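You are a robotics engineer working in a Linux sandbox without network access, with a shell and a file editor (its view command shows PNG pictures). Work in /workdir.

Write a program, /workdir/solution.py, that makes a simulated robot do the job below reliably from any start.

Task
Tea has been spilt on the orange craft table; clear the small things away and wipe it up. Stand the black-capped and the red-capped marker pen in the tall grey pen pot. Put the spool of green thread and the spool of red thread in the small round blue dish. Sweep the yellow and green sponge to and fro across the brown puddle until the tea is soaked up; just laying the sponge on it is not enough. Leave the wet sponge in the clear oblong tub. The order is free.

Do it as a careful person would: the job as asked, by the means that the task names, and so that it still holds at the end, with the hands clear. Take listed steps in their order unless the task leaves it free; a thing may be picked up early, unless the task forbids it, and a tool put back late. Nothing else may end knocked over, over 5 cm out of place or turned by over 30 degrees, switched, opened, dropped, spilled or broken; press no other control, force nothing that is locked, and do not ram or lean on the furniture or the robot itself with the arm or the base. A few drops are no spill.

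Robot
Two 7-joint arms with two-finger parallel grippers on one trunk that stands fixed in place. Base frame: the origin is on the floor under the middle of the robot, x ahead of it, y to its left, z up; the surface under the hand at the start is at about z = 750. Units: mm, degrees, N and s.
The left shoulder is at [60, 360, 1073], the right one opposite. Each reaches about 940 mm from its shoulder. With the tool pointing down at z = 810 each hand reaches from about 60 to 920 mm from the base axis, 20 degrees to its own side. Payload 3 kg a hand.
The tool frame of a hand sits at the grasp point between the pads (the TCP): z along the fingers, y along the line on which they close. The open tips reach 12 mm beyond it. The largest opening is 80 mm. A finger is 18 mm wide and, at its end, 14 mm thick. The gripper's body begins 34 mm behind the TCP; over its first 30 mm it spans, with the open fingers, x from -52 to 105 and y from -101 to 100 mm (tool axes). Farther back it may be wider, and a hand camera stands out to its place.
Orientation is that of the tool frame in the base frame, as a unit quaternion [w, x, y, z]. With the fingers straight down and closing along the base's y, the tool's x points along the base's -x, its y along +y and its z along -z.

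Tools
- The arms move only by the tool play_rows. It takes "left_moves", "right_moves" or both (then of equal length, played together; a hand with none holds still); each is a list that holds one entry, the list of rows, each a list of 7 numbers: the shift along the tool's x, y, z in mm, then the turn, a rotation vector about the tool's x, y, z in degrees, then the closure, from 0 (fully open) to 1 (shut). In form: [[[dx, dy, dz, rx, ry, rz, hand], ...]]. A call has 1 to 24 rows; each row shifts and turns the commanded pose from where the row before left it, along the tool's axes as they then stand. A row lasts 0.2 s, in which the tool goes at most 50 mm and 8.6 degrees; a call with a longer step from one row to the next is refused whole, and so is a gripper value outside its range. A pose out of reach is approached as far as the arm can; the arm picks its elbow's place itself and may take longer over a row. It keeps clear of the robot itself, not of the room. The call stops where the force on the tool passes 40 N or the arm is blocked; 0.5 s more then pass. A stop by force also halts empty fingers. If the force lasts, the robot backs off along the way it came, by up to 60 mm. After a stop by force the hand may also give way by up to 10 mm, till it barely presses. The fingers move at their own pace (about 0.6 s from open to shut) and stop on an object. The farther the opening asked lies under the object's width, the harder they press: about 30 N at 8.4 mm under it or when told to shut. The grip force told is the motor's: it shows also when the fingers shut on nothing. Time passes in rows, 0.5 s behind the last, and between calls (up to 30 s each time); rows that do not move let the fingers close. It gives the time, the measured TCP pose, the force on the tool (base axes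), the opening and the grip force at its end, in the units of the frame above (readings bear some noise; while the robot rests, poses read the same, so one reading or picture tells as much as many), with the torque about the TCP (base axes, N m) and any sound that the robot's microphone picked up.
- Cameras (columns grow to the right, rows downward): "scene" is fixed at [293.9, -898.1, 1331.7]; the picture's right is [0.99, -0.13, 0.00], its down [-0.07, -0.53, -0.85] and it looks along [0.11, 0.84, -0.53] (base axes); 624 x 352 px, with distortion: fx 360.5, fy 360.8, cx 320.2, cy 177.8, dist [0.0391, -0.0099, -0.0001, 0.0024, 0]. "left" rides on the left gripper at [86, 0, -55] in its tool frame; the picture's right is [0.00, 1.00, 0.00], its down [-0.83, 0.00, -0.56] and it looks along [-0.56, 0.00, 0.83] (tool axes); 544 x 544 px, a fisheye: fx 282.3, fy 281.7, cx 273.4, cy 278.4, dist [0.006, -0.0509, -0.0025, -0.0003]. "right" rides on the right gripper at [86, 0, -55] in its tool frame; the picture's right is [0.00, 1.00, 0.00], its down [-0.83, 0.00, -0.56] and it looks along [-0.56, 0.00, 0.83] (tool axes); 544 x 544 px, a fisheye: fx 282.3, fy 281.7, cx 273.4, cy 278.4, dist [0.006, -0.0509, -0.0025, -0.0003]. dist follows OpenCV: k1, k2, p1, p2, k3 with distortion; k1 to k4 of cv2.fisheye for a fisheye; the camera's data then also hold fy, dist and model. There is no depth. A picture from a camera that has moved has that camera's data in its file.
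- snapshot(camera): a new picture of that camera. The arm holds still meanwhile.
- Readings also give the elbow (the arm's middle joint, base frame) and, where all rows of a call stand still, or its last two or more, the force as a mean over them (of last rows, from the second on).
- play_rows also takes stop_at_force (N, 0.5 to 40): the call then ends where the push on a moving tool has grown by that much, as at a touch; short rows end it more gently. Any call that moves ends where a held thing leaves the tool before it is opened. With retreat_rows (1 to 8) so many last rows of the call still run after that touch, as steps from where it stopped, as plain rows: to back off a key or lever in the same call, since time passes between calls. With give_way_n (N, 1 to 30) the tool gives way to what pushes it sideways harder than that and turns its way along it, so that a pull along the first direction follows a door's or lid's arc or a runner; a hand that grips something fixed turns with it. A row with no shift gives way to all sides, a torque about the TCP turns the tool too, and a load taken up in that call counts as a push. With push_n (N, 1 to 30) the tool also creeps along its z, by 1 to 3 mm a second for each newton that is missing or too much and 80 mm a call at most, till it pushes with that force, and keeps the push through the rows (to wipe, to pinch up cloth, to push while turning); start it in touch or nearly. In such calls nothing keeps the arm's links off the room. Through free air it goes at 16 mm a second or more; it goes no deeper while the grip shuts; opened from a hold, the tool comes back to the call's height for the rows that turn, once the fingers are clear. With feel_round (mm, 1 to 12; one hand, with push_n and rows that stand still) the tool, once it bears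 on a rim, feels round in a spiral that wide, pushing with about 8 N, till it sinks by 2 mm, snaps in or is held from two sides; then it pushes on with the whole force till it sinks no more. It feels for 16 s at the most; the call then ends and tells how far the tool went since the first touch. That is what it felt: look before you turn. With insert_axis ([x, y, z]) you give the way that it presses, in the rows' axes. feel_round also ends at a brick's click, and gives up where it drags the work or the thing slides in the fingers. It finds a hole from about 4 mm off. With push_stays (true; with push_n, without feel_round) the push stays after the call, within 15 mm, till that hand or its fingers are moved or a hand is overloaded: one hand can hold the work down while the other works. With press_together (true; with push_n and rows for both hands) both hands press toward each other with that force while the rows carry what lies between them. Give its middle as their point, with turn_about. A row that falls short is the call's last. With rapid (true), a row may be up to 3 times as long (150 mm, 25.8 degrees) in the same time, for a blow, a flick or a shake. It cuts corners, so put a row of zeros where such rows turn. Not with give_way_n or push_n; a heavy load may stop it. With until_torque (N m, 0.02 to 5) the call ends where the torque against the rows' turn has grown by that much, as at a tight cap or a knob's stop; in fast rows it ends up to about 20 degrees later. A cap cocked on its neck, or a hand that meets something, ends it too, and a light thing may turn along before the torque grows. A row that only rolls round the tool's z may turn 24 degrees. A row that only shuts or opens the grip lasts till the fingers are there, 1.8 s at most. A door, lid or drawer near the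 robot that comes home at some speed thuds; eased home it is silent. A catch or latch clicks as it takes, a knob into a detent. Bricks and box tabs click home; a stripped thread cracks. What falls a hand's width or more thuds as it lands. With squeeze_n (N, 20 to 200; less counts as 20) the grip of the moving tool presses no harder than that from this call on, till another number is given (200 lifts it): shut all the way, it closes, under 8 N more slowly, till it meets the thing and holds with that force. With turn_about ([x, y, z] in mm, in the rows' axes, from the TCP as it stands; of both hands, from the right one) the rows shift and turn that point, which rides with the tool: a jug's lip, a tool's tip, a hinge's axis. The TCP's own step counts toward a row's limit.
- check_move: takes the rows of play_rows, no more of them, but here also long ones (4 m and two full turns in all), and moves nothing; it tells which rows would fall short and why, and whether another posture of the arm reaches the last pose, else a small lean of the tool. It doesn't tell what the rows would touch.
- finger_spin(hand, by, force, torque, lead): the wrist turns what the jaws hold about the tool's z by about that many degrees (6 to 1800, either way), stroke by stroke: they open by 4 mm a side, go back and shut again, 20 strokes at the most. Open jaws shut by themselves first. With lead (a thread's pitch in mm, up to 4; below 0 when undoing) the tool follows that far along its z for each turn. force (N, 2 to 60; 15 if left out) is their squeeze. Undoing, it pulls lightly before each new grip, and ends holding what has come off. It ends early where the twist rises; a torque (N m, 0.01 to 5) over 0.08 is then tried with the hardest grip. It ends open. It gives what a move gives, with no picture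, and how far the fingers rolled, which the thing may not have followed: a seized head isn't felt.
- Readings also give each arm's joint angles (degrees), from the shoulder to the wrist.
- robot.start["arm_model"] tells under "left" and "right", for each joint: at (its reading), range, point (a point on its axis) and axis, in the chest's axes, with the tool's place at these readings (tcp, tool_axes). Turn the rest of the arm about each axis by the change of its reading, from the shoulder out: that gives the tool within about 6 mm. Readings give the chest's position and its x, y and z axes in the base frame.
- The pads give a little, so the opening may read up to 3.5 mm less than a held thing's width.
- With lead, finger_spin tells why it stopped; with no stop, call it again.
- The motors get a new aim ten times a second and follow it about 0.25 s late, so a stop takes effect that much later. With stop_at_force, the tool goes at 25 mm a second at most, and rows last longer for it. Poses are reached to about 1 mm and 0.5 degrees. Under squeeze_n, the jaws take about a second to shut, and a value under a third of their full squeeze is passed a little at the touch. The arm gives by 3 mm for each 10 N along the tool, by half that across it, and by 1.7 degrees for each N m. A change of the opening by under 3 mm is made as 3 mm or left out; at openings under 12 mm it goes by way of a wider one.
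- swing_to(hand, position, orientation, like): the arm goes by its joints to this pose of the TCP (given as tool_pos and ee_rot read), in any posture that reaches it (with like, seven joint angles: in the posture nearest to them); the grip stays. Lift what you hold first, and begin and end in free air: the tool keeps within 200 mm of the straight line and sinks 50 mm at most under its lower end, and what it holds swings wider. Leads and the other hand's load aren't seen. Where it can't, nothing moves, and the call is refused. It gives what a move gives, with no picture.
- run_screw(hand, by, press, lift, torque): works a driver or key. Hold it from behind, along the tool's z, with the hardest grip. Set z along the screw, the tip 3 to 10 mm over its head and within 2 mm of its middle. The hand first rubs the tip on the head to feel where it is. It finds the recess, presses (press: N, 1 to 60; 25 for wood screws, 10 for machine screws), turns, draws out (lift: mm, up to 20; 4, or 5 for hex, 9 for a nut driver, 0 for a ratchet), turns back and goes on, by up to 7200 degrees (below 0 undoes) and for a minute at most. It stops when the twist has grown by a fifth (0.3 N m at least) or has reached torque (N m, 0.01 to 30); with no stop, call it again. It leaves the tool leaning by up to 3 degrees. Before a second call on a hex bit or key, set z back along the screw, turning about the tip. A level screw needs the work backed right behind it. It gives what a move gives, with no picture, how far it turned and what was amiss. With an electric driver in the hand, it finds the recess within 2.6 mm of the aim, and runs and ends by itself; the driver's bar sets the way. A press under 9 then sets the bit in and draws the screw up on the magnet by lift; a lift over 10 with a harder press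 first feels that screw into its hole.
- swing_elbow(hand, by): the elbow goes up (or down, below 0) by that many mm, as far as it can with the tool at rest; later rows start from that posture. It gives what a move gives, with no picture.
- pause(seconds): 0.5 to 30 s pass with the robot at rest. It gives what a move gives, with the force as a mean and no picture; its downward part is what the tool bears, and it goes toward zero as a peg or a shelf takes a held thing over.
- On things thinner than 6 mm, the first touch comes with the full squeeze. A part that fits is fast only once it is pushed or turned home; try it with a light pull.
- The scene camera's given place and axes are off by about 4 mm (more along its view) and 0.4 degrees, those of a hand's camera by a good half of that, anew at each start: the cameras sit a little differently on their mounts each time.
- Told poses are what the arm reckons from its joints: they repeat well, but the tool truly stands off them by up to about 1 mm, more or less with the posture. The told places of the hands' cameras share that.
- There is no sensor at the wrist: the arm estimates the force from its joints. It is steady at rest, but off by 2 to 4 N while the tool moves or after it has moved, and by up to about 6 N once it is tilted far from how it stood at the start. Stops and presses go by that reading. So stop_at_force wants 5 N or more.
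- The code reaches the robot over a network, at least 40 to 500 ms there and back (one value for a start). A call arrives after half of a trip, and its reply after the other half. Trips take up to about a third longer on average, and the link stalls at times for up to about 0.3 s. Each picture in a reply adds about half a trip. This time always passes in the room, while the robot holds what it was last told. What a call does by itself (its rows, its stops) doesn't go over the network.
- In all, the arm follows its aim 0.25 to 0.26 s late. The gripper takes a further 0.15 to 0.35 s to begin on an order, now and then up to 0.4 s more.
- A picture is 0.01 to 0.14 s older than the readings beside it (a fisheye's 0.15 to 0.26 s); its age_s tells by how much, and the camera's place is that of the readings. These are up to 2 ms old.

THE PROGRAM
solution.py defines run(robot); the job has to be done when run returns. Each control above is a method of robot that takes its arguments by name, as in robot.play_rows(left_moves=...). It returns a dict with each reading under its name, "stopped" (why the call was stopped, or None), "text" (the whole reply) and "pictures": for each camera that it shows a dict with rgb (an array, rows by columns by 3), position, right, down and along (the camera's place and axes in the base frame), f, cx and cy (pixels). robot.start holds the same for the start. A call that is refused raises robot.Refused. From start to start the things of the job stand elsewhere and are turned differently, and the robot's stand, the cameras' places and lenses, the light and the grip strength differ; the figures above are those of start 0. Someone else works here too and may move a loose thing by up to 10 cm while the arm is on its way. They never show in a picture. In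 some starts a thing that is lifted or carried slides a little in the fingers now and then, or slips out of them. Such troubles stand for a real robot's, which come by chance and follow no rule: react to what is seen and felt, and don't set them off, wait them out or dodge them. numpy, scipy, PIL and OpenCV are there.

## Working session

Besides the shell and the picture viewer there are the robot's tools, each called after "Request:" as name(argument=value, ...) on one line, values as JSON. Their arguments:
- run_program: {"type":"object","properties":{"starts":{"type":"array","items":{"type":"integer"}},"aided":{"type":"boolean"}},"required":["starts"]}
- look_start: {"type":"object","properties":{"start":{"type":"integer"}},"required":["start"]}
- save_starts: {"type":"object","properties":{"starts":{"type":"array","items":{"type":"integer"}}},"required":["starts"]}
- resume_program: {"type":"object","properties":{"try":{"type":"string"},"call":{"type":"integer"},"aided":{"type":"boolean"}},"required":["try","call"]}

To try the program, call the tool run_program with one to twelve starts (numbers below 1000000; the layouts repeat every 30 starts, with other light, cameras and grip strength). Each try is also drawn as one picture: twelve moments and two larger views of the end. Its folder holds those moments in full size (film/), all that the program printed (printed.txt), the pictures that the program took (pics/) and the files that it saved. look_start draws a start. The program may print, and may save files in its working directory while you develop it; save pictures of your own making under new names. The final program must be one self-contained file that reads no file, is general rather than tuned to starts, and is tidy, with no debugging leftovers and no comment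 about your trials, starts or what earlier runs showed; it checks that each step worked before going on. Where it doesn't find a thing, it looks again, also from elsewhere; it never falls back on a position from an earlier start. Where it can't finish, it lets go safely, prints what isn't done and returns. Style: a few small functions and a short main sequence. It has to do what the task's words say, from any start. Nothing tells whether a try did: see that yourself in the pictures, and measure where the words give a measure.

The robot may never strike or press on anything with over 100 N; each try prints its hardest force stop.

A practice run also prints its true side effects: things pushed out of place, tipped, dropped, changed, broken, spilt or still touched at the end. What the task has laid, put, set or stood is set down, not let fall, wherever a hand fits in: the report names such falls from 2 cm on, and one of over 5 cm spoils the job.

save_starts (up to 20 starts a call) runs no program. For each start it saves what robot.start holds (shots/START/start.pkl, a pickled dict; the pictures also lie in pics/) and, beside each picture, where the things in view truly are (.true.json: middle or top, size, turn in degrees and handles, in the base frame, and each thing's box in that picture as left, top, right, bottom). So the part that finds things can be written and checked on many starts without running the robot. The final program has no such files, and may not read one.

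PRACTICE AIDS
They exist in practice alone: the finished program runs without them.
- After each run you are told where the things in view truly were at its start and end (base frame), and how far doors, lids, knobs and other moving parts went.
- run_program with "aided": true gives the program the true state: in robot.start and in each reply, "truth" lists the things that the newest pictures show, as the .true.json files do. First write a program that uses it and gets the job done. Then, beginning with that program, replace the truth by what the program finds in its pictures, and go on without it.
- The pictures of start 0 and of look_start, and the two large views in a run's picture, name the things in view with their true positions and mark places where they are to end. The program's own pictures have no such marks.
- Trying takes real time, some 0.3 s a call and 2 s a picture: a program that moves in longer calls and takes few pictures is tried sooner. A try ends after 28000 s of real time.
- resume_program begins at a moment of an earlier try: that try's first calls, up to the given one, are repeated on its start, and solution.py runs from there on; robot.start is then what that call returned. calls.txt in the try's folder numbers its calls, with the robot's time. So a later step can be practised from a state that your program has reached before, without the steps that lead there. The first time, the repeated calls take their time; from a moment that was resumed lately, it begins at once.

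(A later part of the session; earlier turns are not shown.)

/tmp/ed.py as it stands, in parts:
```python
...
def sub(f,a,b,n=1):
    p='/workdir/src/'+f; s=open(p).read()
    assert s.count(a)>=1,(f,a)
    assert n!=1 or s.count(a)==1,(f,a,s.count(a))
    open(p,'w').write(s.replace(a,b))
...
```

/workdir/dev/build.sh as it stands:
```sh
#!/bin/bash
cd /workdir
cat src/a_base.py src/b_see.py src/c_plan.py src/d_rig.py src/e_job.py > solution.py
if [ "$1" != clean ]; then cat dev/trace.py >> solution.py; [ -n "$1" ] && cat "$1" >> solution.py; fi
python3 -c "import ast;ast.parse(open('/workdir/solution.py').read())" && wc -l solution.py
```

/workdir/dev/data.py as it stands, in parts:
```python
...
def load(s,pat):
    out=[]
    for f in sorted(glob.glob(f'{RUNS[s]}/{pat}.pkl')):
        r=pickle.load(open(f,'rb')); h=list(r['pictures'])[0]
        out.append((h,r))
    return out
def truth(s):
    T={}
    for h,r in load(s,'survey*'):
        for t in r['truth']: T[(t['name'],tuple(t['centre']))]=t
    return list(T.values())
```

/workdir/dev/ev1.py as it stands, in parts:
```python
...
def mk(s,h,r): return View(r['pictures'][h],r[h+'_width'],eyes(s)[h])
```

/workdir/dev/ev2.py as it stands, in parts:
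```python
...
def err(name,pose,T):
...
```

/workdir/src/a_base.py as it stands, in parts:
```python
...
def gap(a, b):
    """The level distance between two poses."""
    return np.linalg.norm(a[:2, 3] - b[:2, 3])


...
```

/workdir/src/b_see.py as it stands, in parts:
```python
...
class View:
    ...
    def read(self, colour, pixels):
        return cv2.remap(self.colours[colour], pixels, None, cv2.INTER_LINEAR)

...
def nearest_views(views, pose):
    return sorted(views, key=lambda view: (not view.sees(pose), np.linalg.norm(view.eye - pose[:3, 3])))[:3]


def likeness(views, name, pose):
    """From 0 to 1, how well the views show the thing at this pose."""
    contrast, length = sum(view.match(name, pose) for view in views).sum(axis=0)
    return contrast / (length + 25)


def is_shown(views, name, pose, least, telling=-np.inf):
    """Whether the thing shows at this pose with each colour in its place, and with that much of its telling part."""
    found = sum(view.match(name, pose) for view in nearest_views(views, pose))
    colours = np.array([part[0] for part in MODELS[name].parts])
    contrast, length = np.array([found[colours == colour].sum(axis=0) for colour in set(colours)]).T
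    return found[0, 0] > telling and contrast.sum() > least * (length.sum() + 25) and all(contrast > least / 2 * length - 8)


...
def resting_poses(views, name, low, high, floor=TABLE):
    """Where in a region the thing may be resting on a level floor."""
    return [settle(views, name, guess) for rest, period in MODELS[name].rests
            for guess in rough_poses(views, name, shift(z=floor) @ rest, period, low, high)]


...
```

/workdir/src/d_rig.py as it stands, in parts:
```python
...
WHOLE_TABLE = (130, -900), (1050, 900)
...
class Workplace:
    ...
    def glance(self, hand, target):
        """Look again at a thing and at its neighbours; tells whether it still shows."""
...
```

```bash
cd /workdir && cat src/c_plan.py src/d_rig.py
```

```text
# ---------------------------------------------------------------- planning

# A place for the tool: how little it is liked, its pose, and how wide the fingers are open there.
Option = namedtuple("Option", "cost pose opening")
Wrist = namedtuple("Wrist", "centre spare bend twist roll")
Stroke = namedtuple("Stroke", "yaw start end swept off_middle")


def shoulder(hand):
    return np.array([60.0, 360 * SIDE[hand], 1073])


def wrist_at(hand, pose):
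    """With the elbow up: the wrist's centre, the reach to spare, and the last three joint angles."""
    axis = pose[:3, 2]
    behind = pose[:3, 3] - 207 * axis - shoulder(hand)
    centre = behind - 88 * unit(behind * (1, 1, 0))
    for _ in range(3):
        span = np.linalg.norm(centre)
        line = centre / span
        slope = np.arccos(np.clip((span ** 2 + 393 ** 2 - 327 ** 2) / (2 * span * 393), -1, 1)) + np.radians(12)
        forearm = line * np.cos(slope) + unit(line * line[2] - UP) * np.sin(slope)
        back = unit(axis * (forearm @ axis) - forearm)
        centre = behind + 88 * back
    twist = np.degrees(np.arccos(unit(axis - forearm * (forearm @ axis)) @ unit(forearm * forearm[2] - UP)))
    roll = SIDE[hand] * heading([back @ pose[:3, 0], back @ pose[:3, 1]])
    return Wrist(centre + shoulder(hand), 719 - np.linalg.norm(centre), np.degrees(np.arccos(forearm @ axis)),
                 twist, (roll + 225) % 360 - 225)


def strain(hand, pose):
    """A cost that grows as the arm nears its limits; infinite beyond them."""
    wrist = wrist_at(hand, pose)
    margins = np.array([wrist.spare + 2, wrist.bend - 12, 165 - wrist.bend, 125 - wrist.twist,
                        wrist.roll + 200, 110 - wrist.roll])
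    return np.inf if margins.min() < 0 else 30 * np.sum(ramp(margins, 30, 0) ** 2)


def clearances(boxes, pose, points):
    """For each box that rides on the pose, its distance from the points and its height over the table."""
    near = points[np.linalg.norm(points[:, :2] - pose[:2, 3], axis=1) < 330]
    local = ((np.vstack([near, [0, 0, 0]]) - pose[:3, 3]) @ pose[:3, :3]).T.astype(np.float32)
    result = []
    for box in boxes:
        core = np.subtract(box.half, box.rounding)
        outside = abs(box.pose[:3, :3].T @ (local - box.pose[:3, 3:])) - core[:, None]
        distance = np.sqrt((np.maximum(outside, 0) ** 2).sum(axis=0)) + np.minimum(outside.max(axis=0), 0)
        place = pose @ box.pose
        result.append(np.array([distance.min(), place[2, 3] - abs(place[2, :3]) @ core - TABLE]) - box.rounding)
    return np.array(result).T


def moving_boxes(hand, pose, opening, load):
    """The hand, the wrist and the held thing as boxes in the tool's frame."""
    wrist = Box(shift(*apply(np.linalg.inv(pose), wrist_at(hand, pose).centre)), (62, 62, 62), 62)
    return hand_boxes(opening) + [wrist] + ([box_of(*load)] if load else [])


def crowding(hand, option, load, obstacles):
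    """A cost that grows as the hand nears other things; infinite where it would hit them or the table."""
    boxes = moving_boxes(hand, option.pose, option.opening, load)
    room, height = clearances(boxes, option.pose, obstacles)
    if room.min() < 1 or height[:6].min() < 1 or height[6:12].min() < 6:
        return np.inf
    return 40 * np.sum(ramp(room, 18, 0) ** 3) + 10 * np.sum(ramp(height[6:12], 18, 0) ** 2)


def ranked(hand, options, load, obstacles, sequel):
    """The options that can be had, the best first; sequel tells what an option costs the step after it."""
    waiting = sorted((option._replace(cost=option.cost + strain(hand, option.pose)) for option in options),
                     key=lambda option: option.cost)
    ready = []
    for option in waiting + [Option(np.inf, None, None)]:
        ready.sort(key=lambda other: other.cost)
        while ready and ready[0].cost < option.cost:
            yield ready.pop(0)
        if option.cost == np.inf:
            return
        ready.append(option._replace(cost=option.cost + crowding(hand, option, load, obstacles) + sequel(option)))


def skin(name, pose):
    """Points on a thing's surface and under it."""
    rings = [low + (high - low) * share for _, low, high in MODELS[name].parts for share in np.linspace(0, 1, 9)]
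    return columns(apply(pose, np.vstack(rings)))


def lean_and_yaw(pose):
    lean = unit(np.cross(pose[:3, 2], UP)) * np.degrees(np.arccos(np.clip(-pose[2, 2], -1, 1)))
    return np.r_[pose[:3, 3], lean[:2], heading(-(turn(*-lean) @ pose)[:2, 0])]


def sweep(hand, start, goal, roll_now):
    """Poses from start to goal, turning the way round that the wrist allows."""
    first, last = lean_and_yaw(start), lean_and_yaw(goal)
    expected = (SIDE[hand] * (wrist_at(hand, goal).roll - roll_now)
                + heading(last[:3] - shoulder(hand)) - heading(first[:3] - shoulder(hand)))
    last[5] += 360 * np.round((first[5] + expected - last[5]) / 360)
    count = 2 + int(np.max(abs(last - first) / (45, 45, 45, 10, 10, 20)))
    return [shift(*state[:3]) @ turn(*state[3:5]) @ facing(state[5]) for state in np.linspace(first, last, count)]


def row(before, after, opening):
    step = np.linalg.inv(before) @ after
    return [*step[:3, 3], *Rotation.from_matrix(step[:3, :3]).as_rotvec(degrees=True), 1 - opening / 80]


def split(poses, step):
    """The poses with as many between them as keeps each step short enough for a row."""
    result = poses[:1]
    for before, after in zip(poses, poses[1:]):
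        change = np.array(row(before, after, 0))
        count = 1 + int(max(np.linalg.norm(change[:3]) / step, np.linalg.norm(change[3:6]) / 8))
        result += [before @ shift(*change[:3] * i / count) @ turn(*change[3:6] * i / count) for i in range(1, count + 1)]
    return result


def pad_at(point, orientation):
    """The pose of that orientation which has the middle of the pads at the point."""
    return shift(*point) @ orientation @ shift(z=-4)


def rod_grasps(rod_pose, end, along, tilts, openings):
    """Across a lying rod, that far from its middle towards one end, as deep as the table allows."""
    top = end * rod_pose[:3, 2]
    for tilt, roll, opening in product(tilts, (0, -5, 5, -9, 9), openings):
        pose = shift(*rod_pose[:3, 3] + along * top) @ turn(*roll * top) @ facing(heading(top), tilt)
        height = clearances(hand_boxes(opening)[:6], pose, NOTHING)[1].min()
        back = turn(*roll * top)[:3, 2]
        cost = 0.5 * abs(tilt - tilts[0]) + 5 * abs(roll) + 10 * (opening < openings[0])
        yield Option(cost, shift(*back * (2 - height) / back[2]) @ pose, opening)


def pen_grasps(pen):
    """By the cap, with the hand leaning back so that it can stand the pen up; other grasps only serve to move it."""
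    yield from rod_grasps(pen, 1, 47, (-40, -50, -28), (46, 32))
    for end, along, tilts in ((1, 35, (0, -15, 15)), (-1, 10, (0, -15, -30, -45, 15))):
        for option in rod_grasps(pen, end, along, tilts, (46, 32)):
            yield option._replace(cost=option.cost + 55)


def spool_grasps(spool):
    """By a flange, as the thread clings to the pads; a lying spool so that it can be stood up."""
    if abs(spool[2, 2]) < 0.7:
        for end in (1, -1):
            yield from rod_grasps(spool, end, -19.5, (24, 14), (54, 42))
    else:
        for yaw, tilt, opening in product(range(0, 360, 15), (0, -15, -28, -40), (58, 42)):
            yield Option(0.6 * abs(tilt) + 10 * (opening < 50), pad_at(spool[:3, 3] + 19.5 * UP, facing(yaw, tilt)), opening)


def sponge_grasps(sponge, tilt, along=0, height=4):
    """Across the sponge's width, best with that tilt and that far from its middle."""
    for end, lean, roll in product((1, -1), (0, -25, -36), (0, -7, 7)):
        ahead = end * sponge[:3, 0]
        pose = pad_at(sponge[:3, 3] - along * ahead + height * UP, turn(*roll * ahead) @ facing(heading(ahead), lean))
        yield Option(3 * abs(lean - tilt) + 8 * abs(roll), pose, 80)


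def upright_tilt(grip):
    """The tool's tilt at which the held thing's axis is upright, with its longer part down."""
    down = grip[:3, 2] * np.sign(grip[:3, 2] @ (grip[:3, 3] + (-4, 0, 22)))
    return heading([down[2], down[0]])


def can_stand(name, grip):
    """Whether the thing is held so that it can go into its container: a pen by its cap, and the hand not too flat."""
    if "pen" in name:
        return grip[:3, 2] @ grip[:3, 3] < -25 and upright_tilt(grip) < 68
    return abs(upright_tilt(grip)) < 50


def set_down(load, orientation, place, floor, rim=TABLE + 2):
    """The tool's pose with the held thing over the place, down on the floor or as near it as the fingers get over the rim."""
    pose = shift(*place - (orientation @ load[1])[:2, 3], TABLE) @ orientation
    heights = TABLE + clearances([box_of(*load), *hand_boxes(40)[:6]], pose, NOTHING)[1]
    return shift(z=max(floor - heights[0], rim - heights[1:].min())) @ pose


def pot_places(load, pot):
    """The pen leans a little away from the hand, across the pot's middle or beside the other pen."""
    spots = [(14, 2, 0), *product((5, 11), (-8, 2, 10), (-22, -14, 14, 22)), *product([3], (-22, -14, 14, 22), [0])]
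    for yaw, (lean, along, across) in product(range(0, 360, 15), spots):
        place = apply(pot @ turn(z=yaw - heading(pot[:2, 0])), np.array([along, across, 0]))[:2]
        pose = set_down(load, facing(yaw, upright_tilt(load[1]) - lean), place, FLOOR["pot"] - 2, RIM["pot"] + 5)
        yield Option(0.5 * abs(lean - 14) + 0.5 * abs(across), pose, 32)


def dish_places(load, dish):
    """Off the middle, to leave room for both spools, or else onto a lying one; the fingers stay over the rim."""
    for yaw, offset in product(range(0, 360, 15), (-17.5, 17.5, -20.5, 20.5)):
        place = dish[:2, 3] + offset * turn(z=yaw)[:2, 0]
        pose = set_down(load, facing(yaw, upright_tilt(load[1])), place, FLOOR["dish"], RIM["dish"] + 1.5)
        yield Option(6 * (abs(offset) - 17.5), pose, 40)
        yield Option(300, shift(z=24) @ pose, 40)


def tub_places(load, tub):
    """The fingers do not fit in the tub: the sponge goes in at a slant, far end first, with them over the rim."""
    for end, slant in product((1, -1), (40, 33, 47)):
        ahead = end * tub[:2, 0]
        orientation = facing(heading(ahead), upright_tilt(load[1]) - slant)
        yield Option(abs(slant - 40), set_down(load, orientation, tub[:2, 3] + 12 * ahead, FLOOR["tub"], RIM["tub"] + 3), 76)


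def table_places(load, spots, tea, obstacles):
    """Dry and roomy spots: a pen lies there, a spool stands and the sponge lies flat."""
    name, grip = load
    tilt = upright_tilt(grip) - 90 if "pen" in name else max(upright_tilt(grip), -66)
    wet, room = (KDTree(np.vstack([points[:, :2], [0, 0]])).query(spots)[0] for points in (tea, obstacles))
    for yaw in range(0, 360, 30):
        pose = set_down(load, facing(yaw, tilt), np.zeros(2), TABLE - 1)
        for spot, cost in zip(spots, 160 * ramp(wet, 80, 0) + 70 * ramp(room, 140, 0)):
            yield Option(cost, shift(*spot) @ pose, 80 if name == "sponge" else 44)


def strokes_over(hand, load, tea, obstacles):
    """Straight strokes that the sponge can make across the tea: the yaw, the two ends, and which tea each sweeps."""
    for yaw in range(0, 360, 30):
        frame = turn(z=yaw)[:2, :2]
        flat = set_down(load, facing(yaw, upright_tilt(load[1])), np.zeros(2), TABLE - 3)
        across, along = (tea @ frame).T
        for lane in np.arange(across.min() - 25, across.max() + 25, 12):
            in_lane = abs(across - lane) < 36
            if not in_lane.any():
                continue
            stops = np.arange(along[in_lane].min() - 35, along[in_lane].max() + 45, 12)
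            poses = [shift(*frame @ (lane, stop)) @ flat for stop in stops]
            free = [strain(hand, pose) < 18
                    and clearances(moving_boxes(hand, pose, 50, load), pose, obstacles)[0].min() > 7 for pose in poses]
            for is_free, run in groupby(range(len(stops)), free.__getitem__):
                first, *_, last = 2 * list(run)
                if is_free and last - first >= 3:
                    swept = in_lane & (along > stops[first] - 24) & (along < stops[last] + 24)
                    yield Stroke(yaw, poses[first], poses[last], swept, abs(across - lane))


# ---------------------------------------------------------------- the robot

# The opening to ask for, and the widths between which the fingers stop when they have the thing.
GRIPS = {"pen": (0, 10, 25), "spool": (0, 12, 33), "sponge": (47, 40, 60)}
SURVEY = [(560, 170, 1100), (700, 330, 1080), (480, 480, 1100)]
SECOND_SURVEY = [(380, 140, 1030), (660, 90, 1030), (640, 600, 1030), (400, 560, 1030)]
WHOLE_TABLE = (130, -900), (1050, 900)


def kind(name):
    return name.split()[-1]


def hand_for(pose):
    return "left" if pose[1, 3] > 0 else "right"


def is_near(a, b, distance, angle):
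    return np.linalg.norm(a[:3, 3] - b[:3, 3]) < distance and angle_between(a, b) < angle


class Rig:
    """The two arms, and what each holds: the thing's name and its pose in the tool's frame."""

    def __init__(self, robot):
        self.robot = robot
        self.state = dict(robot.start)
        self.eyes = {hand: true_eye(robot.start["pictures"][hand]) for hand in SIDE}
        self.offset = dict.fromkeys(SIDE, np.zeros(3))
        self.opening = dict.fromkeys(SIDE, 80)
        self.load = dict.fromkeys(SIDE)

    def call(self, control, **arguments):
        try:
            return getattr(self.robot, control)(**arguments)
        except self.robot.Refused as refusal:
            raise Setback(f"the robot refused: {refusal}") from refusal

    def pose(self, hand):
        w, x, y, z = self.state[hand + "_ee_rot"]
        pose = shift(*self.state[hand + "_tool_pos"] + self.offset[hand])
        pose[:3, :3] = Rotation.from_quat([x, y, z, w]).as_matrix()
        return pose

    def rows(self, hand, poses):
        return [[float(value) for value in row(before, after, self.opening[hand])]
                for before, after in zip(poses, poses[1:])]

    def can_follow(self, hand, poses):
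        rows = self.rows(hand, [self.pose(hand), *poses])
        return "fall short" not in self.call("check_move", **{hand + "_moves": [rows]})["text"]

    def play(self, hand, rows, **options):
        self.state.update(self.call("play_rows", **{hand + "_moves": [rows]}, **options))
        if self.load[hand] and not self.grips(hand, self.load[hand][0]):
            name, self.load[hand] = self.load[hand][0], None
            raise Setback(f"the {name} slipped out")

    def move(self, hand, poses, step=45, **options):
        """Go through the poses; tells whether the hand got to the last one."""
        path = split([self.pose(hand), *poses], step)
        rows = self.rows(hand, path + path[-1:])
        for first in range(0, len(rows), 24):
            self.play(hand, rows[first:first + 24], **options)
            if self.state["stopped"]:
                break
        return is_near(self.pose(hand), path[-1], 5, 4)

    def lift(self, hand, by):
        self.move(hand, [shift(z=by) @ self.pose(hand)], step=20)

    def raise_elbow(self, hand):
        """The elbow creeps sideways over many moves, while the plans count on it being up."""
        if abs(self.state[hand + "_joint angles"][4]) > wrist_at(hand, self.pose(hand)).twist + 20:
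            self.state.update(self.call("swing_elbow", hand=hand, by=200))

    def set_fingers(self, hand, opening):
        self.opening[hand] = opening
        self.play(hand, self.rows(hand, [shift()] * 4))

    def grips(self, hand, name):
        least, most = GRIPS[kind(name)][1:]
        return least < self.state[hand + "_width"] < most and self.state[hand + "_finger_force"] > 1

    def look(self, hand):
        """A new view; it also shows where a held pen or spool has slid to in the fingers."""
        picture = self.call("snapshot", camera=hand)["pictures"][hand]
        view = View(picture, self.state[hand + "_width"], self.eyes[hand])
        self.offset[hand] = view.tool[:3, 3] - self.state[hand + "_tool_pos"]
        if self.load[hand]:
            name, grip = self.load[hand]
            seen = None if name == "sponge" else held_pose(view, name, grip)
            self.load[hand] = name, grip if seen is None else seen
            view.hide(box_of(name, view.tool @ self.load[hand][1]), 3)
        return view


class Workplace:
    """What is known of the table, and how to get about over it."""

    def __init__(self, rig):
        self.rig = rig
        self.things = {}
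        self.spots, self.clutter = np.zeros((0, 2)), NOTHING
        self.puddle = np.zeros((0, 2))
        self.misses = []

    def obstacles(self, but=None):
        return np.vstack([self.clutter, *(skin(name, pose) for name, pose in self.things.items() if name != but)])

    def is_home(self, name):
        return name in self.things and HOME[name] in self.things and gap(self.things[name], self.things[HOME[name]]) < 42

    def route(self, hand, goal, obstacles):
        """The lowest way to the goal that keeps clear of everything."""
        start, load = self.rig.pose(hand), self.rig.load[hand]
        if is_near(start, goal, 15, 6):
            return [goal]
        for height in np.arange(min(start[2, 3], goal[2, 3], 1080), 1100, 20):
            path = sweep(hand, raised(start, height), raised(goal, height), self.rig.state[hand + "_joint angles"][6])
            if all(clearances(moving_boxes(hand, pose, 80, load), pose, obstacles).min() > 22 for pose in path):
                break
        return path + [goal]

    def travel(self, hand, goal):
        for _ in range(2):
            if not is_near(self.rig.pose(hand), goal, 8, 4):
                self.rig.move(hand, self.route(hand, goal, self.obstacles()))
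                self.rig.raise_elbow(hand)

    def go_to_post(self, hand, post):
        x, y, z = post
        self.travel(hand, shift(x, y * SIDE[hand], z) @ facing(0, -10))

    def park(self, hand):
        self.go_to_post(hand, SURVEY[-1])

    def note(self, name, pose):
        """A container takes along what is in it."""
        for content in HOME:
            if HOME[content] == name and self.is_home(content):
                self.things[content] = shift(*(pose - self.things[name])[:2, 3]) @ self.things[content]
        self.things[name] = pose

    def find(self, views, name, low, high):
        """Note where the thing shows in a region; the less it is expected at a place, the better it has to show."""
        guesses = [(pose, 0.5, 10) for pose in resting_poses(views, name, low, high)]
        home = self.things.get(HOME.get(name))
        if home is not None and np.all((low < home[:2, 3]) & (home[:2, 3] < high)):
            guesses += [(pose, 0.36, 10) for pose in poses_at_home(views, name, home)]
        if name in self.things:
            guesses.append((settle(views, name, self.things[name]), 0.36))
        shown = [guess[0] for guess in guesses if is_shown(views, name, *guess)]
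        if shown:
            self.note(name, max(shown, key=lambda pose: likeness(nearest_views(views, pose), name, pose)))
        return bool(shown)

    def find_near(self, views, name, pose):
        return self.find(views, name, pose[:2, 3] - 140, pose[:2, 3] + 140)

    def hide_things(self, views):
        for view, (name, pose) in product(views, self.things.items()):
            view.hide(box_of(name, pose), 7)

    def survey(self, posts=SURVEY):
        """With empty hands, find everything anew."""
        views, self.rig.opening = [], dict.fromkeys(SIDE, 80)
        self.park("right")
        for hand in SIDE:
            for post in posts:
                self.go_to_post(hand, post)
                views.append(self.rig.look(hand))
            self.park(hand)
        for name in MODELS:
            if not (self.find(views, name, *WHOLE_TABLE) or self.is_home(name)):
                self.things.pop(name, None)
        self.hide_things(views)
        if len(self.things) == len(MODELS) or not len(self.spots):
            self.spots, self.clutter = map_table(views)
        if not len(self.puddle):
            self.puddle = find_puddle(views[::len(posts)])

    def glance(self, hand, target):
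        """Look again at a thing and at its neighbours; tells whether it still shows."""
        views, centre = [self.rig.look(hand)], self.things[target]
        found = self.find_near(views, target, centre)
        for name, pose in list(self.things.items()):
            if name != target and gap(pose, centre) < 280 and views[0].sees(pose) and not is_shown(views, name, pose, 0.2):
                self.find_near(views, name, pose)
        return found

    def best_option(self, hand, options, hover, obstacles, sequel=lambda option: 0):
        """The best option that the arm can get to, and the way to the hovering pose over it."""
        now, load = self.rig.pose(hand), self.rig.load[hand]

        def with_effort(option):
            turning = angle_between(now, hover(option.pose))
            missed = sum(is_near(miss, option.pose, 10, 20) for miss in self.misses)
            return option._replace(cost=option.cost + 0.08 * turning + 8 * (turning > 6) + 30 * missed)

        for option in islice(ranked(hand, map(with_effort, options), load, obstacles, sequel), 25):
            route = self.route(hand, hover(option.pose), self.obstacles())
            if self.rig.can_follow(hand, route + descent(route[-1], option)):
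                return option, route
        raise OutOfReach(f"the {hand} hand has no way there")

    def give_up(self, option, reason):
        """The next go will shun this option."""
        self.misses.append(option.pose)
        raise Setback(reason)

    def approach(self, hand, target, options, hover):
        """Hover over the best of the options for the target, until a look from there bears it out."""
        for looks in range(6):
            obstacles = self.obstacles(but=None if self.rig.load[hand] else target)
            option, route = self.best_option(hand, options(self.things[target]), hover, obstacles)
            if looks and is_near(self.rig.pose(hand), route[-1], 15, 6):
                return option
            if not self.rig.move(hand, route):
                self.give_up(option, f"the way to the {target} was barred")
            if not self.glance(hand, target):
                self.give_up(option, f"the {target} is not where it was")
        raise Setback(f"the {target} does not stay put")

    def inspect(self, hand, name):
        """Look for a thing in and round its container, from here and then from other sides."""
        home, views = self.things[HOME[name]], []
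        for yaw in (None, 0, 55, -55):
            if yaw is not None:
                yaw += heading(home[:3, 3] - shoulder(hand))
                self.travel(hand, shift(*home[:2, 3], home[2, 3] + 160) @ turn(z=yaw) @ shift(x=-35) @ facing(0, -10))
            views.append(self.rig.look(hand))
            self.find_near(views, HOME[name], home)
            if self.find_near(views, name, home):
                return

    def tea_left(self, hand):
        """Look at the spill from close by."""
        x, y = self.puddle.mean(axis=0)
        self.travel(hand, shift(min(x + 40, 700), y, 1000) @ facing(0))
        view = self.rig.look(hand)
        self.hide_things([view])
        return find_stains(view, self.puddle)


def descent(hover, option):
    """From hovering, straight down to the option."""
    return [raised(option.pose, hover[2, 3]), option.pose]
```

```bash
cd /workdir && cat src/e_job.py; cat dev/trace.py
```

```text
# ---------------------------------------------------------------- the job

def hovering(rise, low=-90, high=90):
    """How to hover over a pose: that much higher, with the tilt brought into a range from which the camera sees it."""
    def hover(pose):
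        tilt = np.degrees(np.arcsin(-pose[2, 0]))
        return shift(z=rise) @ pose @ turn(y=tilt - np.clip(tilt, low, high))

    return hover


GRASPS = {"pen": pen_grasps, "spool": spool_grasps, "sponge": lambda sponge: sponge_grasps(sponge, 0, 32, 9)}
PLACES = {"pot": (pot_places, hovering(150, high=25)), "dish": (dish_places, hovering(75)),
          "tub": (tub_places, hovering(110, low=-5))}


def pick(place, hand, name, grasps):
    """Come down round a thing, see that it is still there, grip it and lift it."""
    rig = place.rig
    place.park(OTHER[hand])
    rig.opening[hand] = 80
    option = place.approach(hand, name, grasps, hovering(100))
    aim, rig.opening[hand] = place.things[name], option.opening
    if not rig.move(hand, descent(rig.pose(hand), option), stop_at_force=10):
        place.give_up(option, f"the fingers met something at the {name}")
    if not place.glance(hand, name) or gap(aim, place.things[name]) > 9:
        place.give_up(option, f"the {name} is not between the fingers")
    rig.set_fingers(hand, GRIPS[kind(name)][0])
    if not rig.grips(hand, name):
        rig.set_fingers(hand, option.opening)
        place.give_up(option, f"the fingers missed the {name}")
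    del place.things[name]
    rig.load[hand] = name, np.linalg.inv(option.pose) @ aim
    rig.lift(hand, 30)


def fetch(place, hand, name, grasps):
    """Pick a thing up with this hand, or else with the other; gives the hand that has it."""
    try:
        pick(place, hand, name, grasps)
    except OutOfReach:
        hand = OTHER[hand]
        pick(place, hand, name, grasps)
    return hand


def let_down(place, hand, option, container=None):
    """Lower the held thing until it rests, let go and rise again."""
    rig, hover = place.rig, place.rig.pose(hand)
    name, over = rig.load[hand][0], raised(option.pose, hover[2, 3])
    if not is_near(hover, over, 15, 5):
        rig.move(hand, [over])
    if rig.move(hand, [over, shift(z=7) @ option.pose], stop_at_force=10):
        rig.move(hand, [option.pose], step=1.5, stop_at_force=6)
    if rig.pose(hand)[2, 3] > option.pose[2, 3] + 12:
        place.give_up(option, f"something is in the way of the {name}")
    if container and likeness([rig.look(hand)], container, place.things[container]) < 0.13:
        place.give_up(option, f"the {container} is no longer under the {name}")
    rig.load[hand] = None
    rig.set_fingers(hand, option.opening)
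    rig.move(hand, [over, hover], step=25)


def set_aside(place, hand, takers):
    """Put the held thing on the table, so that these hands can take it well."""
    rig, obstacles = place.rig, place.obstacles()
    rig.look(hand)
    (name, grip), here = rig.load[hand], rig.pose(hand)

    def next_grasp(option):
        grasp = next(GRASPS[kind(name)](option.pose @ grip))
        return sum(min(3 * (strain(taker, grasp.pose) + crowding(taker, grasp, None, obstacles)), 200) for taker in takers)

    spots = place.spots[np.linalg.norm(place.spots - shoulder(hand)[:2], axis=1) < 800]
    options = [option._replace(cost=option.cost + 0.1 * gap(here, option.pose))
               for option in table_places(rig.load[hand], spots, place.puddle, obstacles)]
    option, route = place.best_option(hand, options, hovering(45), obstacles, next_grasp)
    if not rig.move(hand, route):
        place.give_up(option, f"the way for the {name} was barred")
    let_down(place, hand, option)
    place.things[name] = option.pose @ grip


def empty_hands(place):
    for hand, load in place.rig.load.items():
        if load:
            set_aside(place, hand, [hand_for(place.things[HOME[load[0]]])])


def search(place, name):
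    """Look for a thing from more and more places until it and its container are known."""
    for posts in (SURVEY, SECOND_SURVEY):
        if not (name in place.things and HOME[name] in place.things):
            place.survey(posts)
        if name not in place.things and HOME[name] in place.things:
            place.inspect(hand_for(place.things[HOME[name]]), name)
    return name in place.things and HOME[name] in place.things


def put_away(place, name):
    """One go at getting a thing into its container, or at least into a hand that can set it down handier."""
    home, rig = HOME[name], place.rig
    hand, (places, hover) = hand_for(place.things[home]), PLACES[home]
    if fetch(place, hand, name, GRASPS[kind(name)]) == hand and can_stand(*rig.load[hand]):
        let_down(place, hand, place.approach(hand, home, lambda pose: places(rig.load[hand], pose), hover), home)
        place.inspect(hand, name)


def recover(place, setback):
    """Rise clear, set down what is held and look at the table again."""
    print("trying again:", setback)
    for hand in SIDE:
        if place.rig.pose(hand)[2, 3] < TABLE + 150:
            place.rig.lift(hand, 70)
    empty_hands(place)
    place.survey()


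def persist(place, step, goes):
    """Repeat a step until it tells that it is through, recovering from each setback."""
    setback = None
    for _ in range(goes):
        try:
            if setback:
                recover(place, setback)
            setback = None
            if step():
                return
        except Setback as trouble:
            setback = trouble


def stow(place, name):
    def step():
        empty_hands(place)
        if not search(place, name) or place.is_home(name):
            return True
        put_away(place, name)

    persist(place, step, 8)


def sweep_tea(place, hand, tea):
    """Sweep the held sponge to and fro, lane by lane, over the tea; tells whether this hand could get at any."""
    rig, obstacles = place.rig, place.obstacles()
    strokes = list(strokes_over(hand, rig.load[hand], tea, obstacles))
    wet, yaw = np.ones(len(tea), bool), None

    def worth(stroke):
        gain = np.sum((stroke.swept & wet) * (1 - stroke.off_middle / 250))
        return gain * (1 if stroke.yaw == yaw else 0.7) * (1 - angle_between(rig.pose(hand), stroke.start) / 1000)

    while strokes:
        stroke = strokes.pop(int(np.argmax([worth(stroke) for stroke in strokes])))
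        if worth(stroke) < 0.012 * len(tea):
            break
        start, end = sorted([stroke.start, stroke.end], key=lambda pose: gap(pose, rig.pose(hand)))
        route = place.route(hand, shift(z=12) @ start, obstacles)
        if not rig.can_follow(hand, route + [start, end]):
            continue
        if not (rig.move(hand, route) and rig.move(hand, [shift(z=6) @ start, start, start, end, start], step=15)):
            raise Setback("the sponge was held up")
        wet, yaw = wet & ~stroke.swept, stroke.yaw
    rig.lift(hand, 30)
    return not wet.all()


def wipe_up(place):
    """Wipe until no tea shows; tells whether that came about."""
    tea, hands = place.puddle, set(SIDE)

    def step():
        nonlocal tea
        empty_hands(place)
        if not search(place, "sponge"):
            return True
        reach = {hand: np.percentile(np.linalg.norm(tea - shoulder(hand)[:2], axis=1), 95) for hand in hands}
        hand = min(hands, key=lambda hand: max(reach[hand], 780) + SIDE[hand])
        tilt = -25 if reach[hand] > 790 else 0
        hand = fetch(place, hand, "sponge", lambda sponge: sponge_grasps(sponge, tilt))
        if not sweep_tea(place, hand, tea):
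            hands.discard(hand)
        set_aside(place, hand, SIDE)
        tea = place.tea_left(hand)
        return not (len(tea) and hands)

    if len(tea):
        persist(place, step, 8)
    return len(place.puddle) and not len(tea)


def take_stock(place, posts=SURVEY):
    """Set down whatever is held, look the table over and leave both hands parked."""
    def step():
        empty_hands(place)
        place.survey(posts)
        return True

    persist(place, step, 3)


def run(robot):
    place = Workplace(Rig(robot))
    take_stock(place)
    if not len(place.puddle):
        take_stock(place, SECOND_SURVEY)
    for name in ("black pen", "red pen", "green spool", "red spool"):
        stow(place, name)
    dry = wipe_up(place)
    stow(place, "sponge")
    take_stock(place)
    astray = [name for name in HOME if name in place.things and not place.is_home(name)]
    if astray:
        for name in astray:
            stow(place, name)
        take_stock(place)
    undone = [f"the {name} is not seen in the {HOME[name]}" for name in HOME if not place.is_home(name)]
    undone += [] if dry else ["the tea is not seen to be wiped up"]
    print("not done: " + "; ".join(undone) if undone else "done")


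# ================= development trace (not part of the program)
import pickle as _pk, time as _tm, functools as _ft
_TN={'pot':'pen pot','dish':'dish for yarn ends','tub':'plastic tub','sponge':'sponge','black pen':'marker pen','red pen':'marker pen','green spool':'thread spool','red spool':'thread spool'}
_S={'n':0,'pic':0,'truth':{}, 'depth':0,'cap':620}
class _Cap(BaseException): pass
def _p(*a): print('  '*_S['depth']+' '.join(str(x) for x in a),flush=True)
def _ps(pose):
    if pose is None: return 'None'
    s=lean_and_yaw(pose) if pose[2,2]<0.3 else None
    return '(%.0f,%.0f,%.0f)'%tuple(pose[:3,3])+(' lean(%.0f,%.0f) yaw%.0f'%tuple(s[3:]) if s is not None else '')
def _ts(pose): return '(%.1f,%.1f,%.1f) z[%.2f,%.2f,%.2f]'%(*pose[:3,3],*pose[:3,2])
class _Robot:
    def __init__(s,robot):
        s.r=robot; s.Refused=robot.Refused; s.start=robot.start
        if not all(h in s.start.get('pictures',{}) for h in SIDE):
            s.start=dict(robot.start); s.start.update(s.pause(seconds=0.5))
            s.start['pictures']={h:s.snapshot(camera=h)['pictures'][h] for h in SIDE}
    def __getattr__(s,name):
        def call(**kw):
            r=getattr(s.r,name)(**kw); _S['n']+=1
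            if r.get('clock',0)>_S['cap']: raise _Cap()
            if name=='swing_elbow': _p('elbow',kw,r[kw['hand']+'_joint angles'],r['clock'])
            if name=='snapshot':
                _S['pic']+=1
                _S['last']=dict(picture=r['pictures'][kw['camera']],hand=kw['camera'],truth=r.get('truth'))
                for t in r.get('truth') or []: _S['truth'].setdefault(t['name'],[]).append((_S['pic'],t))
            if name=='check_move' and 'fall short' in r['text']: _p('check:',r['text'][:230].replace('\n',' '))
            if r.get('stopped'): _p('STOPPED',r['stopped'])
            if name=='play_rows':
                m=[l for l in r['text'].split('\n') if 'sound' in l.lower() or 'heard' in l.lower()]
                if m: _p('SOUND',m)
            return r
        return call
def _wrap(owner,name,after=None,before=None):
    f=owner[name] if isinstance(owner,dict) else getattr(owner,name)
    @_ft.wraps(f)
    def g(*a,**k):
        if before: _p(before(*a,**k)); _S['depth']+=1
        try: r=f(*a,**k)
        except Setback as e:
            _p('!!',name,repr(e)); raise
        finally:
            if before: _S['depth']-=1
        if after:
            t=after(r,*a,**k)
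            if t: _p(t)
        return r
    if isinstance(owner,dict): owner[name]=g
    else: setattr(owner,name,g)
def _mv(r,rig,hand,poses,*a,**k):
    st=rig.state; P=rig.pose(hand); w=wrist_at(hand,P); q=st[hand+'_joint angles']
    return '#%d t%.0f %s move%s n%d -> %s err%.1f %s F%s w%.1f/%.1f q5-7 %s model b%.0f r%.0f sp%.0f'%(_S['n'],st['clock'],hand[0],k or '',len(poses),_ps(P),np.linalg.norm(P[:3,3]-poses[-1][:3,3]),'ok' if r else 'SHORT of '+_ps(poses[-1]),np.round(st[hand+'_ft_force']).astype(int),st[hand+'_width'],st[hand+'_finger_force'],np.round(q[4:]).astype(int),w.bend,w.roll,w.spare)
_wrap(Rig,'move',_mv)
_wrap(Rig,'set_fingers',lambda r,rig,hand,o:'#%d fingers %s -> w%.1f f%.1f'%(_S['n'],o,rig.state[hand+'_width'],rig.state[hand+'_finger_force']))
def _lk(r,rig,hand,*a,**k):
    d=_S['last']; d.update(width=rig.state[hand+'_width'],eye=rig.eyes[hand],load=rig.load[hand],things=dict(_S['place'].things),call=_S['n'])
    _pk.dump(d,open('look%03d.pkl'%_S['pic'],'wb'))
    x=''
    if rig.load[hand] and HOME[rig.load[hand][0]] in _S['place'].things:
        h=HOME[rig.load[hand][0]]; x='%s L%.2f'%(h,likeness([r],h,_S['place'].things[h]))
    return '#%d look %d %s %s'%(_S['n'],_S['pic'],hand,x)
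_wrap(Rig,'look',_lk)
def _hp(r,view,name,grip):
    if r is None: return 'held %s NOT SEEN L%.2f'%(name,likeness([view],name,view.tool@grip))
    return 'held %s: %s tilt%.1f -> %s tilt%.1f L%.2f'%(name,grip[:3,3].round(1),upright_tilt(grip),r[:3,3].round(1),upright_tilt(r),likeness([view],name,view.tool@r))
_wrap(globals(),'held_pose',_hp)
def _fd(r,place,views,name,*a,**k):
    if not r: return 'find %s: NONE'%name
    P=place.things[name]; e=''
    c=[t for n,t in _S['truth'].get(_TN[name],[]) if n>_S['pic']-len(views)]
    if c:
        t=min(c,key=lambda t:np.linalg.norm(np.array(t['centre'])[:2]-P[:2,3])); e='err %s'%(P[:3,3]-t['centre']).round(1)
    return 'find %s: %s L%.2f %s'%(name,_ts(P),likeness(nearest_views(views,P),name,P),e)
_wrap(Workplace,'find',_fd)
_wrap(Workplace,'best_option',lambda r,*a,**k:'option c%.0f %s op%d'%(r[0].cost,_ps(r[0].pose),r[0].opening))
for _n in ('find_puddle','find_stains'): _wrap(globals(),_n,lambda r,*a,**k:'tea %d spots %s'%(len(r),(r.min(0).round(),r.max(0).round()) if len(r) else ''))
for _n in ('survey','inspect','glance'): _wrap(Workplace,_n,before=lambda self,*a,_n=_n,**k:'%s %s'%(_n,[x for x in a if isinstance(x,str)]))
for _n in ('pick','let_down','set_aside','put_away','recover','sweep_tea','wipe_up'): _wrap(globals(),_n,before=lambda *a,_n=_n,**k:'%s %s  (call %d, cpu %.0f)'%(_n.upper(),[x for x in a if isinstance(x,str)],_S['n'],_tm.process_time()))
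_init=Workplace.__init__
def _init2(self,*a,**k): _init(self,*a,**k); _S['place']=self
Workplace.__init__=_init2
_run=run
def run(robot):
    try: _run(_Robot(robot))
    except _Cap: _p('CAPPED')
    _p('calls',_S['n'],'pictures',_S['pic'],'cpu %.0f'%_tm.process_time())
```

```bash
cd /workdir && cat dev/ev4.py; cat /tmp/ed.py; ls; ls runs 2>/dev/null | tail -20
```

```text
import sys; sys.path.insert(0,'dev')
from ev2 import *
for s in range(int(sys.argv[1]),int(sys.argv[2])):
    t0=time.time()
    views=[mk(s,h,r) for h,r in load(s,'survey*')]; T=truth(s); out=[]
    for name in MODELS:
        ps=resting_poses(views,name,*WHOLE_TABLE)
        good=[];bad=[]
        for p in ps:
            e=err(name,p,T); nv=nearest_views(views,p); L=likeness(nv,name,p)
            (good if np.hypot(*e[:2])<6 and abs(e[2])<10 and ('spool' not in name or abs(p[2,2])>0.7) and (name!='sponge' or p[2,2]>0) else bad).append((L,is_shown(nv,name,p,0.5,10),e,p))
        g=max(good,key=lambda x:x[0],default=None); b=max([x for x in bad if x[1] and np.hypot(*x[2][:2])>25],key=lambda x:x[0],default=None)
        best=max([x for x in good+bad if x[1]],key=lambda x:x[0],default=None)
        out.append('%s:%s%s%s'%(name[:5],'MISS' if g is None else '%.2f(%.0f,%.0f)'%(g[0],*g[2][:2]),'' if b is None else '/F%.2f@%d,%d'%(b[0],*b[3][:2,3]),'' if g is not None and best is g else ' WRONG'))
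    pd=find_puddle(views[::3])
    print(s,' '.join(out),len(pd),'%.0fs'%(time.time()-t0),flush=True)
import re
def sub(f,a,b,n=1):
    p='/workdir/src/'+f; s=open(p).read()
    assert s.count(a)>=1,(f,a)
    assert n!=1 or s.count(a)==1,(f,a,s.count(a))
    open(p,'w').write(s.replace(a,b))
def redef(f,name,new,indent=''):
    p='/workdir/src/'+f; s=open(p).read()
    m=re.search(r'^%sdef %s\(.*?(?=^(?:%s)?\S|\Z)'%(indent,name,indent),s,re.S|re.M); assert m,(f,name)
    tail=re.search(r'\n*\Z',m.group(0)).group(0)
    open(p,'w').write(s[:m.start()]+(new.strip('\n')+tail if new.strip() else '')+s[m.end():])
dev
pics
runs
shots
solution.py
src
src_v1
src_v2
start0
view
010_start67
010_start68
010_start69
011_start40
012_start41
012_start42
012_start43
012_start44
013_start102
013_start103
013_start104
013_start105
013_start107
013_start111
013_start113
013_start119
014_start120
014_start121
014_start122
014_start125
```

```bash
cd /workdir && export OMP_NUM_THREADS=1 OPENBLAS_NUM_THREADS=1 && dev/build.sh clean && cat > dev/ev5.py <<'EOF'
import sys; sys.path.insert(0,'dev')
from ev2 import *
for s in range(int(sys.argv[1]),int(sys.argv[2])):
    views=[mk(s,h,r) for h,r in load(s,'survey*')]; T=truth(s); out=[]
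    for name in ('green spool','red spool'):
        ps=resting_poses(views,name,*WHOLE_TABLE)
        good=[];bad=[];near=[]
        for p in ps:
            e=err(name,p,T); nv=nearest_views(views,p); L=likeness(nv,name,p)
            lv=max([t for t in (0,0.2,0.25,0.3,0.35,0.4,0.45,0.5,0.6) if t==0 or is_shown(nv,name,p,t,10)])
            (good if np.hypot(*e[:2])<6 and abs(p[2,2])>0.7 else near if np.hypot(*e[:2])<30 else bad).append((round(L,2),lv))
        out.append('%s good %s near %s far %s'%(name[:5],max(good,default=None),max(near,default=None),max(bad,key=lambda x:x[1],default=None)))
    print(s,' | '.join(out).replace('np.float64',''),flush=True)
EOF
timeout 560 python3 dev/ev5.py 40 70
```

```text
1205 solution.py
40 green good ((0.85), 0.6) near ((0.11), 0) far ((0.14), 0) | red s good ((0.84), 0.6) near ((0.16), 0) far ((0.4), 0.35)
41 green good ((0.67), 0.6) near ((0.16), 0) far ((0.23), 0.2) | red s good ((0.75), 0.6) near ((0.16), 0) far ((0.31), 0)
42 green good ((0.69), 0.6) near ((0.12), 0) far ((0.12), 0) | red s good ((0.82), 0.6) near ((0.19), 0) far ((0.23), 0.2)
43 green good ((0.8), 0.6) near ((0.12), 0) far ((0.12), 0) | red s good ((0.79), 0.6) near ((0.2), 0) far ((0.28), 0.25)
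44 green good ((0.79), 0.6) near ((0.16), 0) far ((0.27), 0.25) | red s good ((0.81), 0.6) near ((0.16), 0) far ((0.4), 0.35)
45 green good ((0.76), 0.6) near ((0.21), 0) far ((0.26), 0.2) | red s good ((0.82), 0.6) near ((0.22), 0.2) far ((0.47), 0.45)
46 green good ((0.78), 0.6) near ((0.14), 0) far ((0.22), 0.2) | red s good ((0.62), 0.6) near ((0.17), 0) far ((0.25), 0)
47 green good ((0.83), 0.6) near ((0.14), 0) far ((0.24), 0.2) | red s good ((0.82), 0.6) near ((0.13), 0) far ((0.24), 0.2)
48 green good ((0.79), 0.6) near ((0.13), 0) far ((0.08), 0) | red s good ((0.82), 0.6) near ((0.14), 0) far ((0.33), 0.25)
49 green good ((0.79), 0.6) near ((0.15), 0) far ((0.13), 0) | red s good ((0.71), 0.6) near ((0.2), 0) far ((0.28), 0.25)
50 green good ((0.77), 0.6) near ((0.14), 0) far ((0.13), 0) | red s good ((0.76), 0.6) near ((0.14), 0) far ((0.34), 0)
51 green good ((0.8), 0.6) near ((0.16), 0) far ((0.12), 0) | red s good ((0.75), 0.6) near ((0.13), 0) far ((0.4), 0.4)
52 green good ((0.77), 0.6) near ((0.12), 0) far ((0.24), 0.2) | red s good ((0.79), 0.6) near ((0.17), 0) far ((0.27), 0.25)
53 green good ((0.83), 0.6) near ((0.15), 0) far ((0.25), 0.2) | red s good ((0.83), 0.6) near None far ((0.46), 0.45)
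54 green good ((0.81), 0.6) near ((0.1), 0) far ((0.12), 0) | red s good ((0.82), 0.6) near ((0.11), 0) far ((0.36), 0)
55 green good ((0.77), 0.6) near ((0.16), 0) far ((0.15), 0) | red s good ((0.84), 0.6) near ((0.16), 0) far ((0.27), 0.25)
56 green good ((0.8), 0.6) near ((0.13), 0) far ((0.12), 0) | red s good ((0.8), 0.6) near ((0.21), 0.2) far ((0.28), 0.25)
57 green good ((0.81), 0.6) near ((0.11), 0) far ((0.24), 0.2) | red s good ((0.82), 0.6) near ((0.23), 0.2) far ((0.31), 0.3)
58 green good ((0.79), 0.6) near ((0.14), 0) far ((0.25), 0.2) | red s good ((0.73), 0.6) near ((0.17), 0) far ((0.39), 0)
59 green good ((0.8), 0.6) near ((0.14), 0) far ((0.16), 0) | red s good ((0.81), 0.6) near ((0.15), 0) far ((0.32), 0)
60 green good ((0.83), 0.6) near ((0.15), 0) far ((0.13), 0) | red s good ((0.8), 0.6) near ((0.16), 0) far ((0.36), 0.25)
61 green good ((0.8), 0.6) near ((0.18), 0) far ((0.27), 0.25) | red s good ((0.83), 0.6) near ((0.16), 0) far ((0.36), 0.35)
62 green good ((0.84), 0.6) near ((0.12), 0) far ((0.24), 0.2) | red s good ((0.8), 0.6) near ((0.14), 0) far ((0.42), 0.4)
63 green good ((0.81), 0.6) near ((0.14), 0) far ((0.25), 0.2) | red s good ((0.79), 0.6) near None far ((0.39), 0.35)
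64 green good ((0.87), 0.6) near ((0.14), 0) far ((0.13), 0) | red s good ((0.82), 0.6) near ((0.18), 0) far ((0.29), 0)
65 green good ((0.76), 0.6) near ((0.28), 0) far ((0.21), 0.2) | red s good ((0.83), 0.6) near ((0.16), 0) far ((0.25), 0)
66 green good ((0.78), 0.6) near ((0.12), 0) far ((0.14), 0) | red s good ((0.74), 0.6) near ((0.17), 0) far ((0.32), 0)
67 green good ((0.84), 0.6) near ((0.13), 0) far ((0.1), 0) | red s good ((0.82), 0.6) near ((0.14), 0) far ((0.35), 0.3)
68 green good ((0.8), 0.6) near ((0.29), 0) far ((0.23), 0.2) | red s good ((0.84), 0.6) near ((0.18), 0) far ((0.35), 0.3)
69 green good ((0.84), 0.6) near ((0.15), 0) far ((0.13), 0) | red s good ((0.76), 0.6) near ((0.24), 0.2) far ((0.34), 0)
```

```bash
cd /workdir && python3 - <<'EOF'
exec(open('/tmp/ed.py').read())
sub('e_job.py','''    if not place.glance(hand, name) or gap(aim, place.things[name]) > 9:
''','''    place.glance(hand, name)
    if gap(aim, place.things[name]) > 9:
''')
sub('d_rig.py','''        guesses = [(pose, 0.5, 10) for pose in resting_poses(views, name, low, high)]
''','''        plain = 0.38 if name == "green spool" else 0.5  # tan flanges hardly stand out from the table
        guesses = [(pose, plain, 10) for pose in resting_poses(views, name, low, high)]
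''')
EOF
sed -i "s/'cap':620/'cap':900/" dev/trace.py && dev/build.sh
```

```text
1295 solution.py
```

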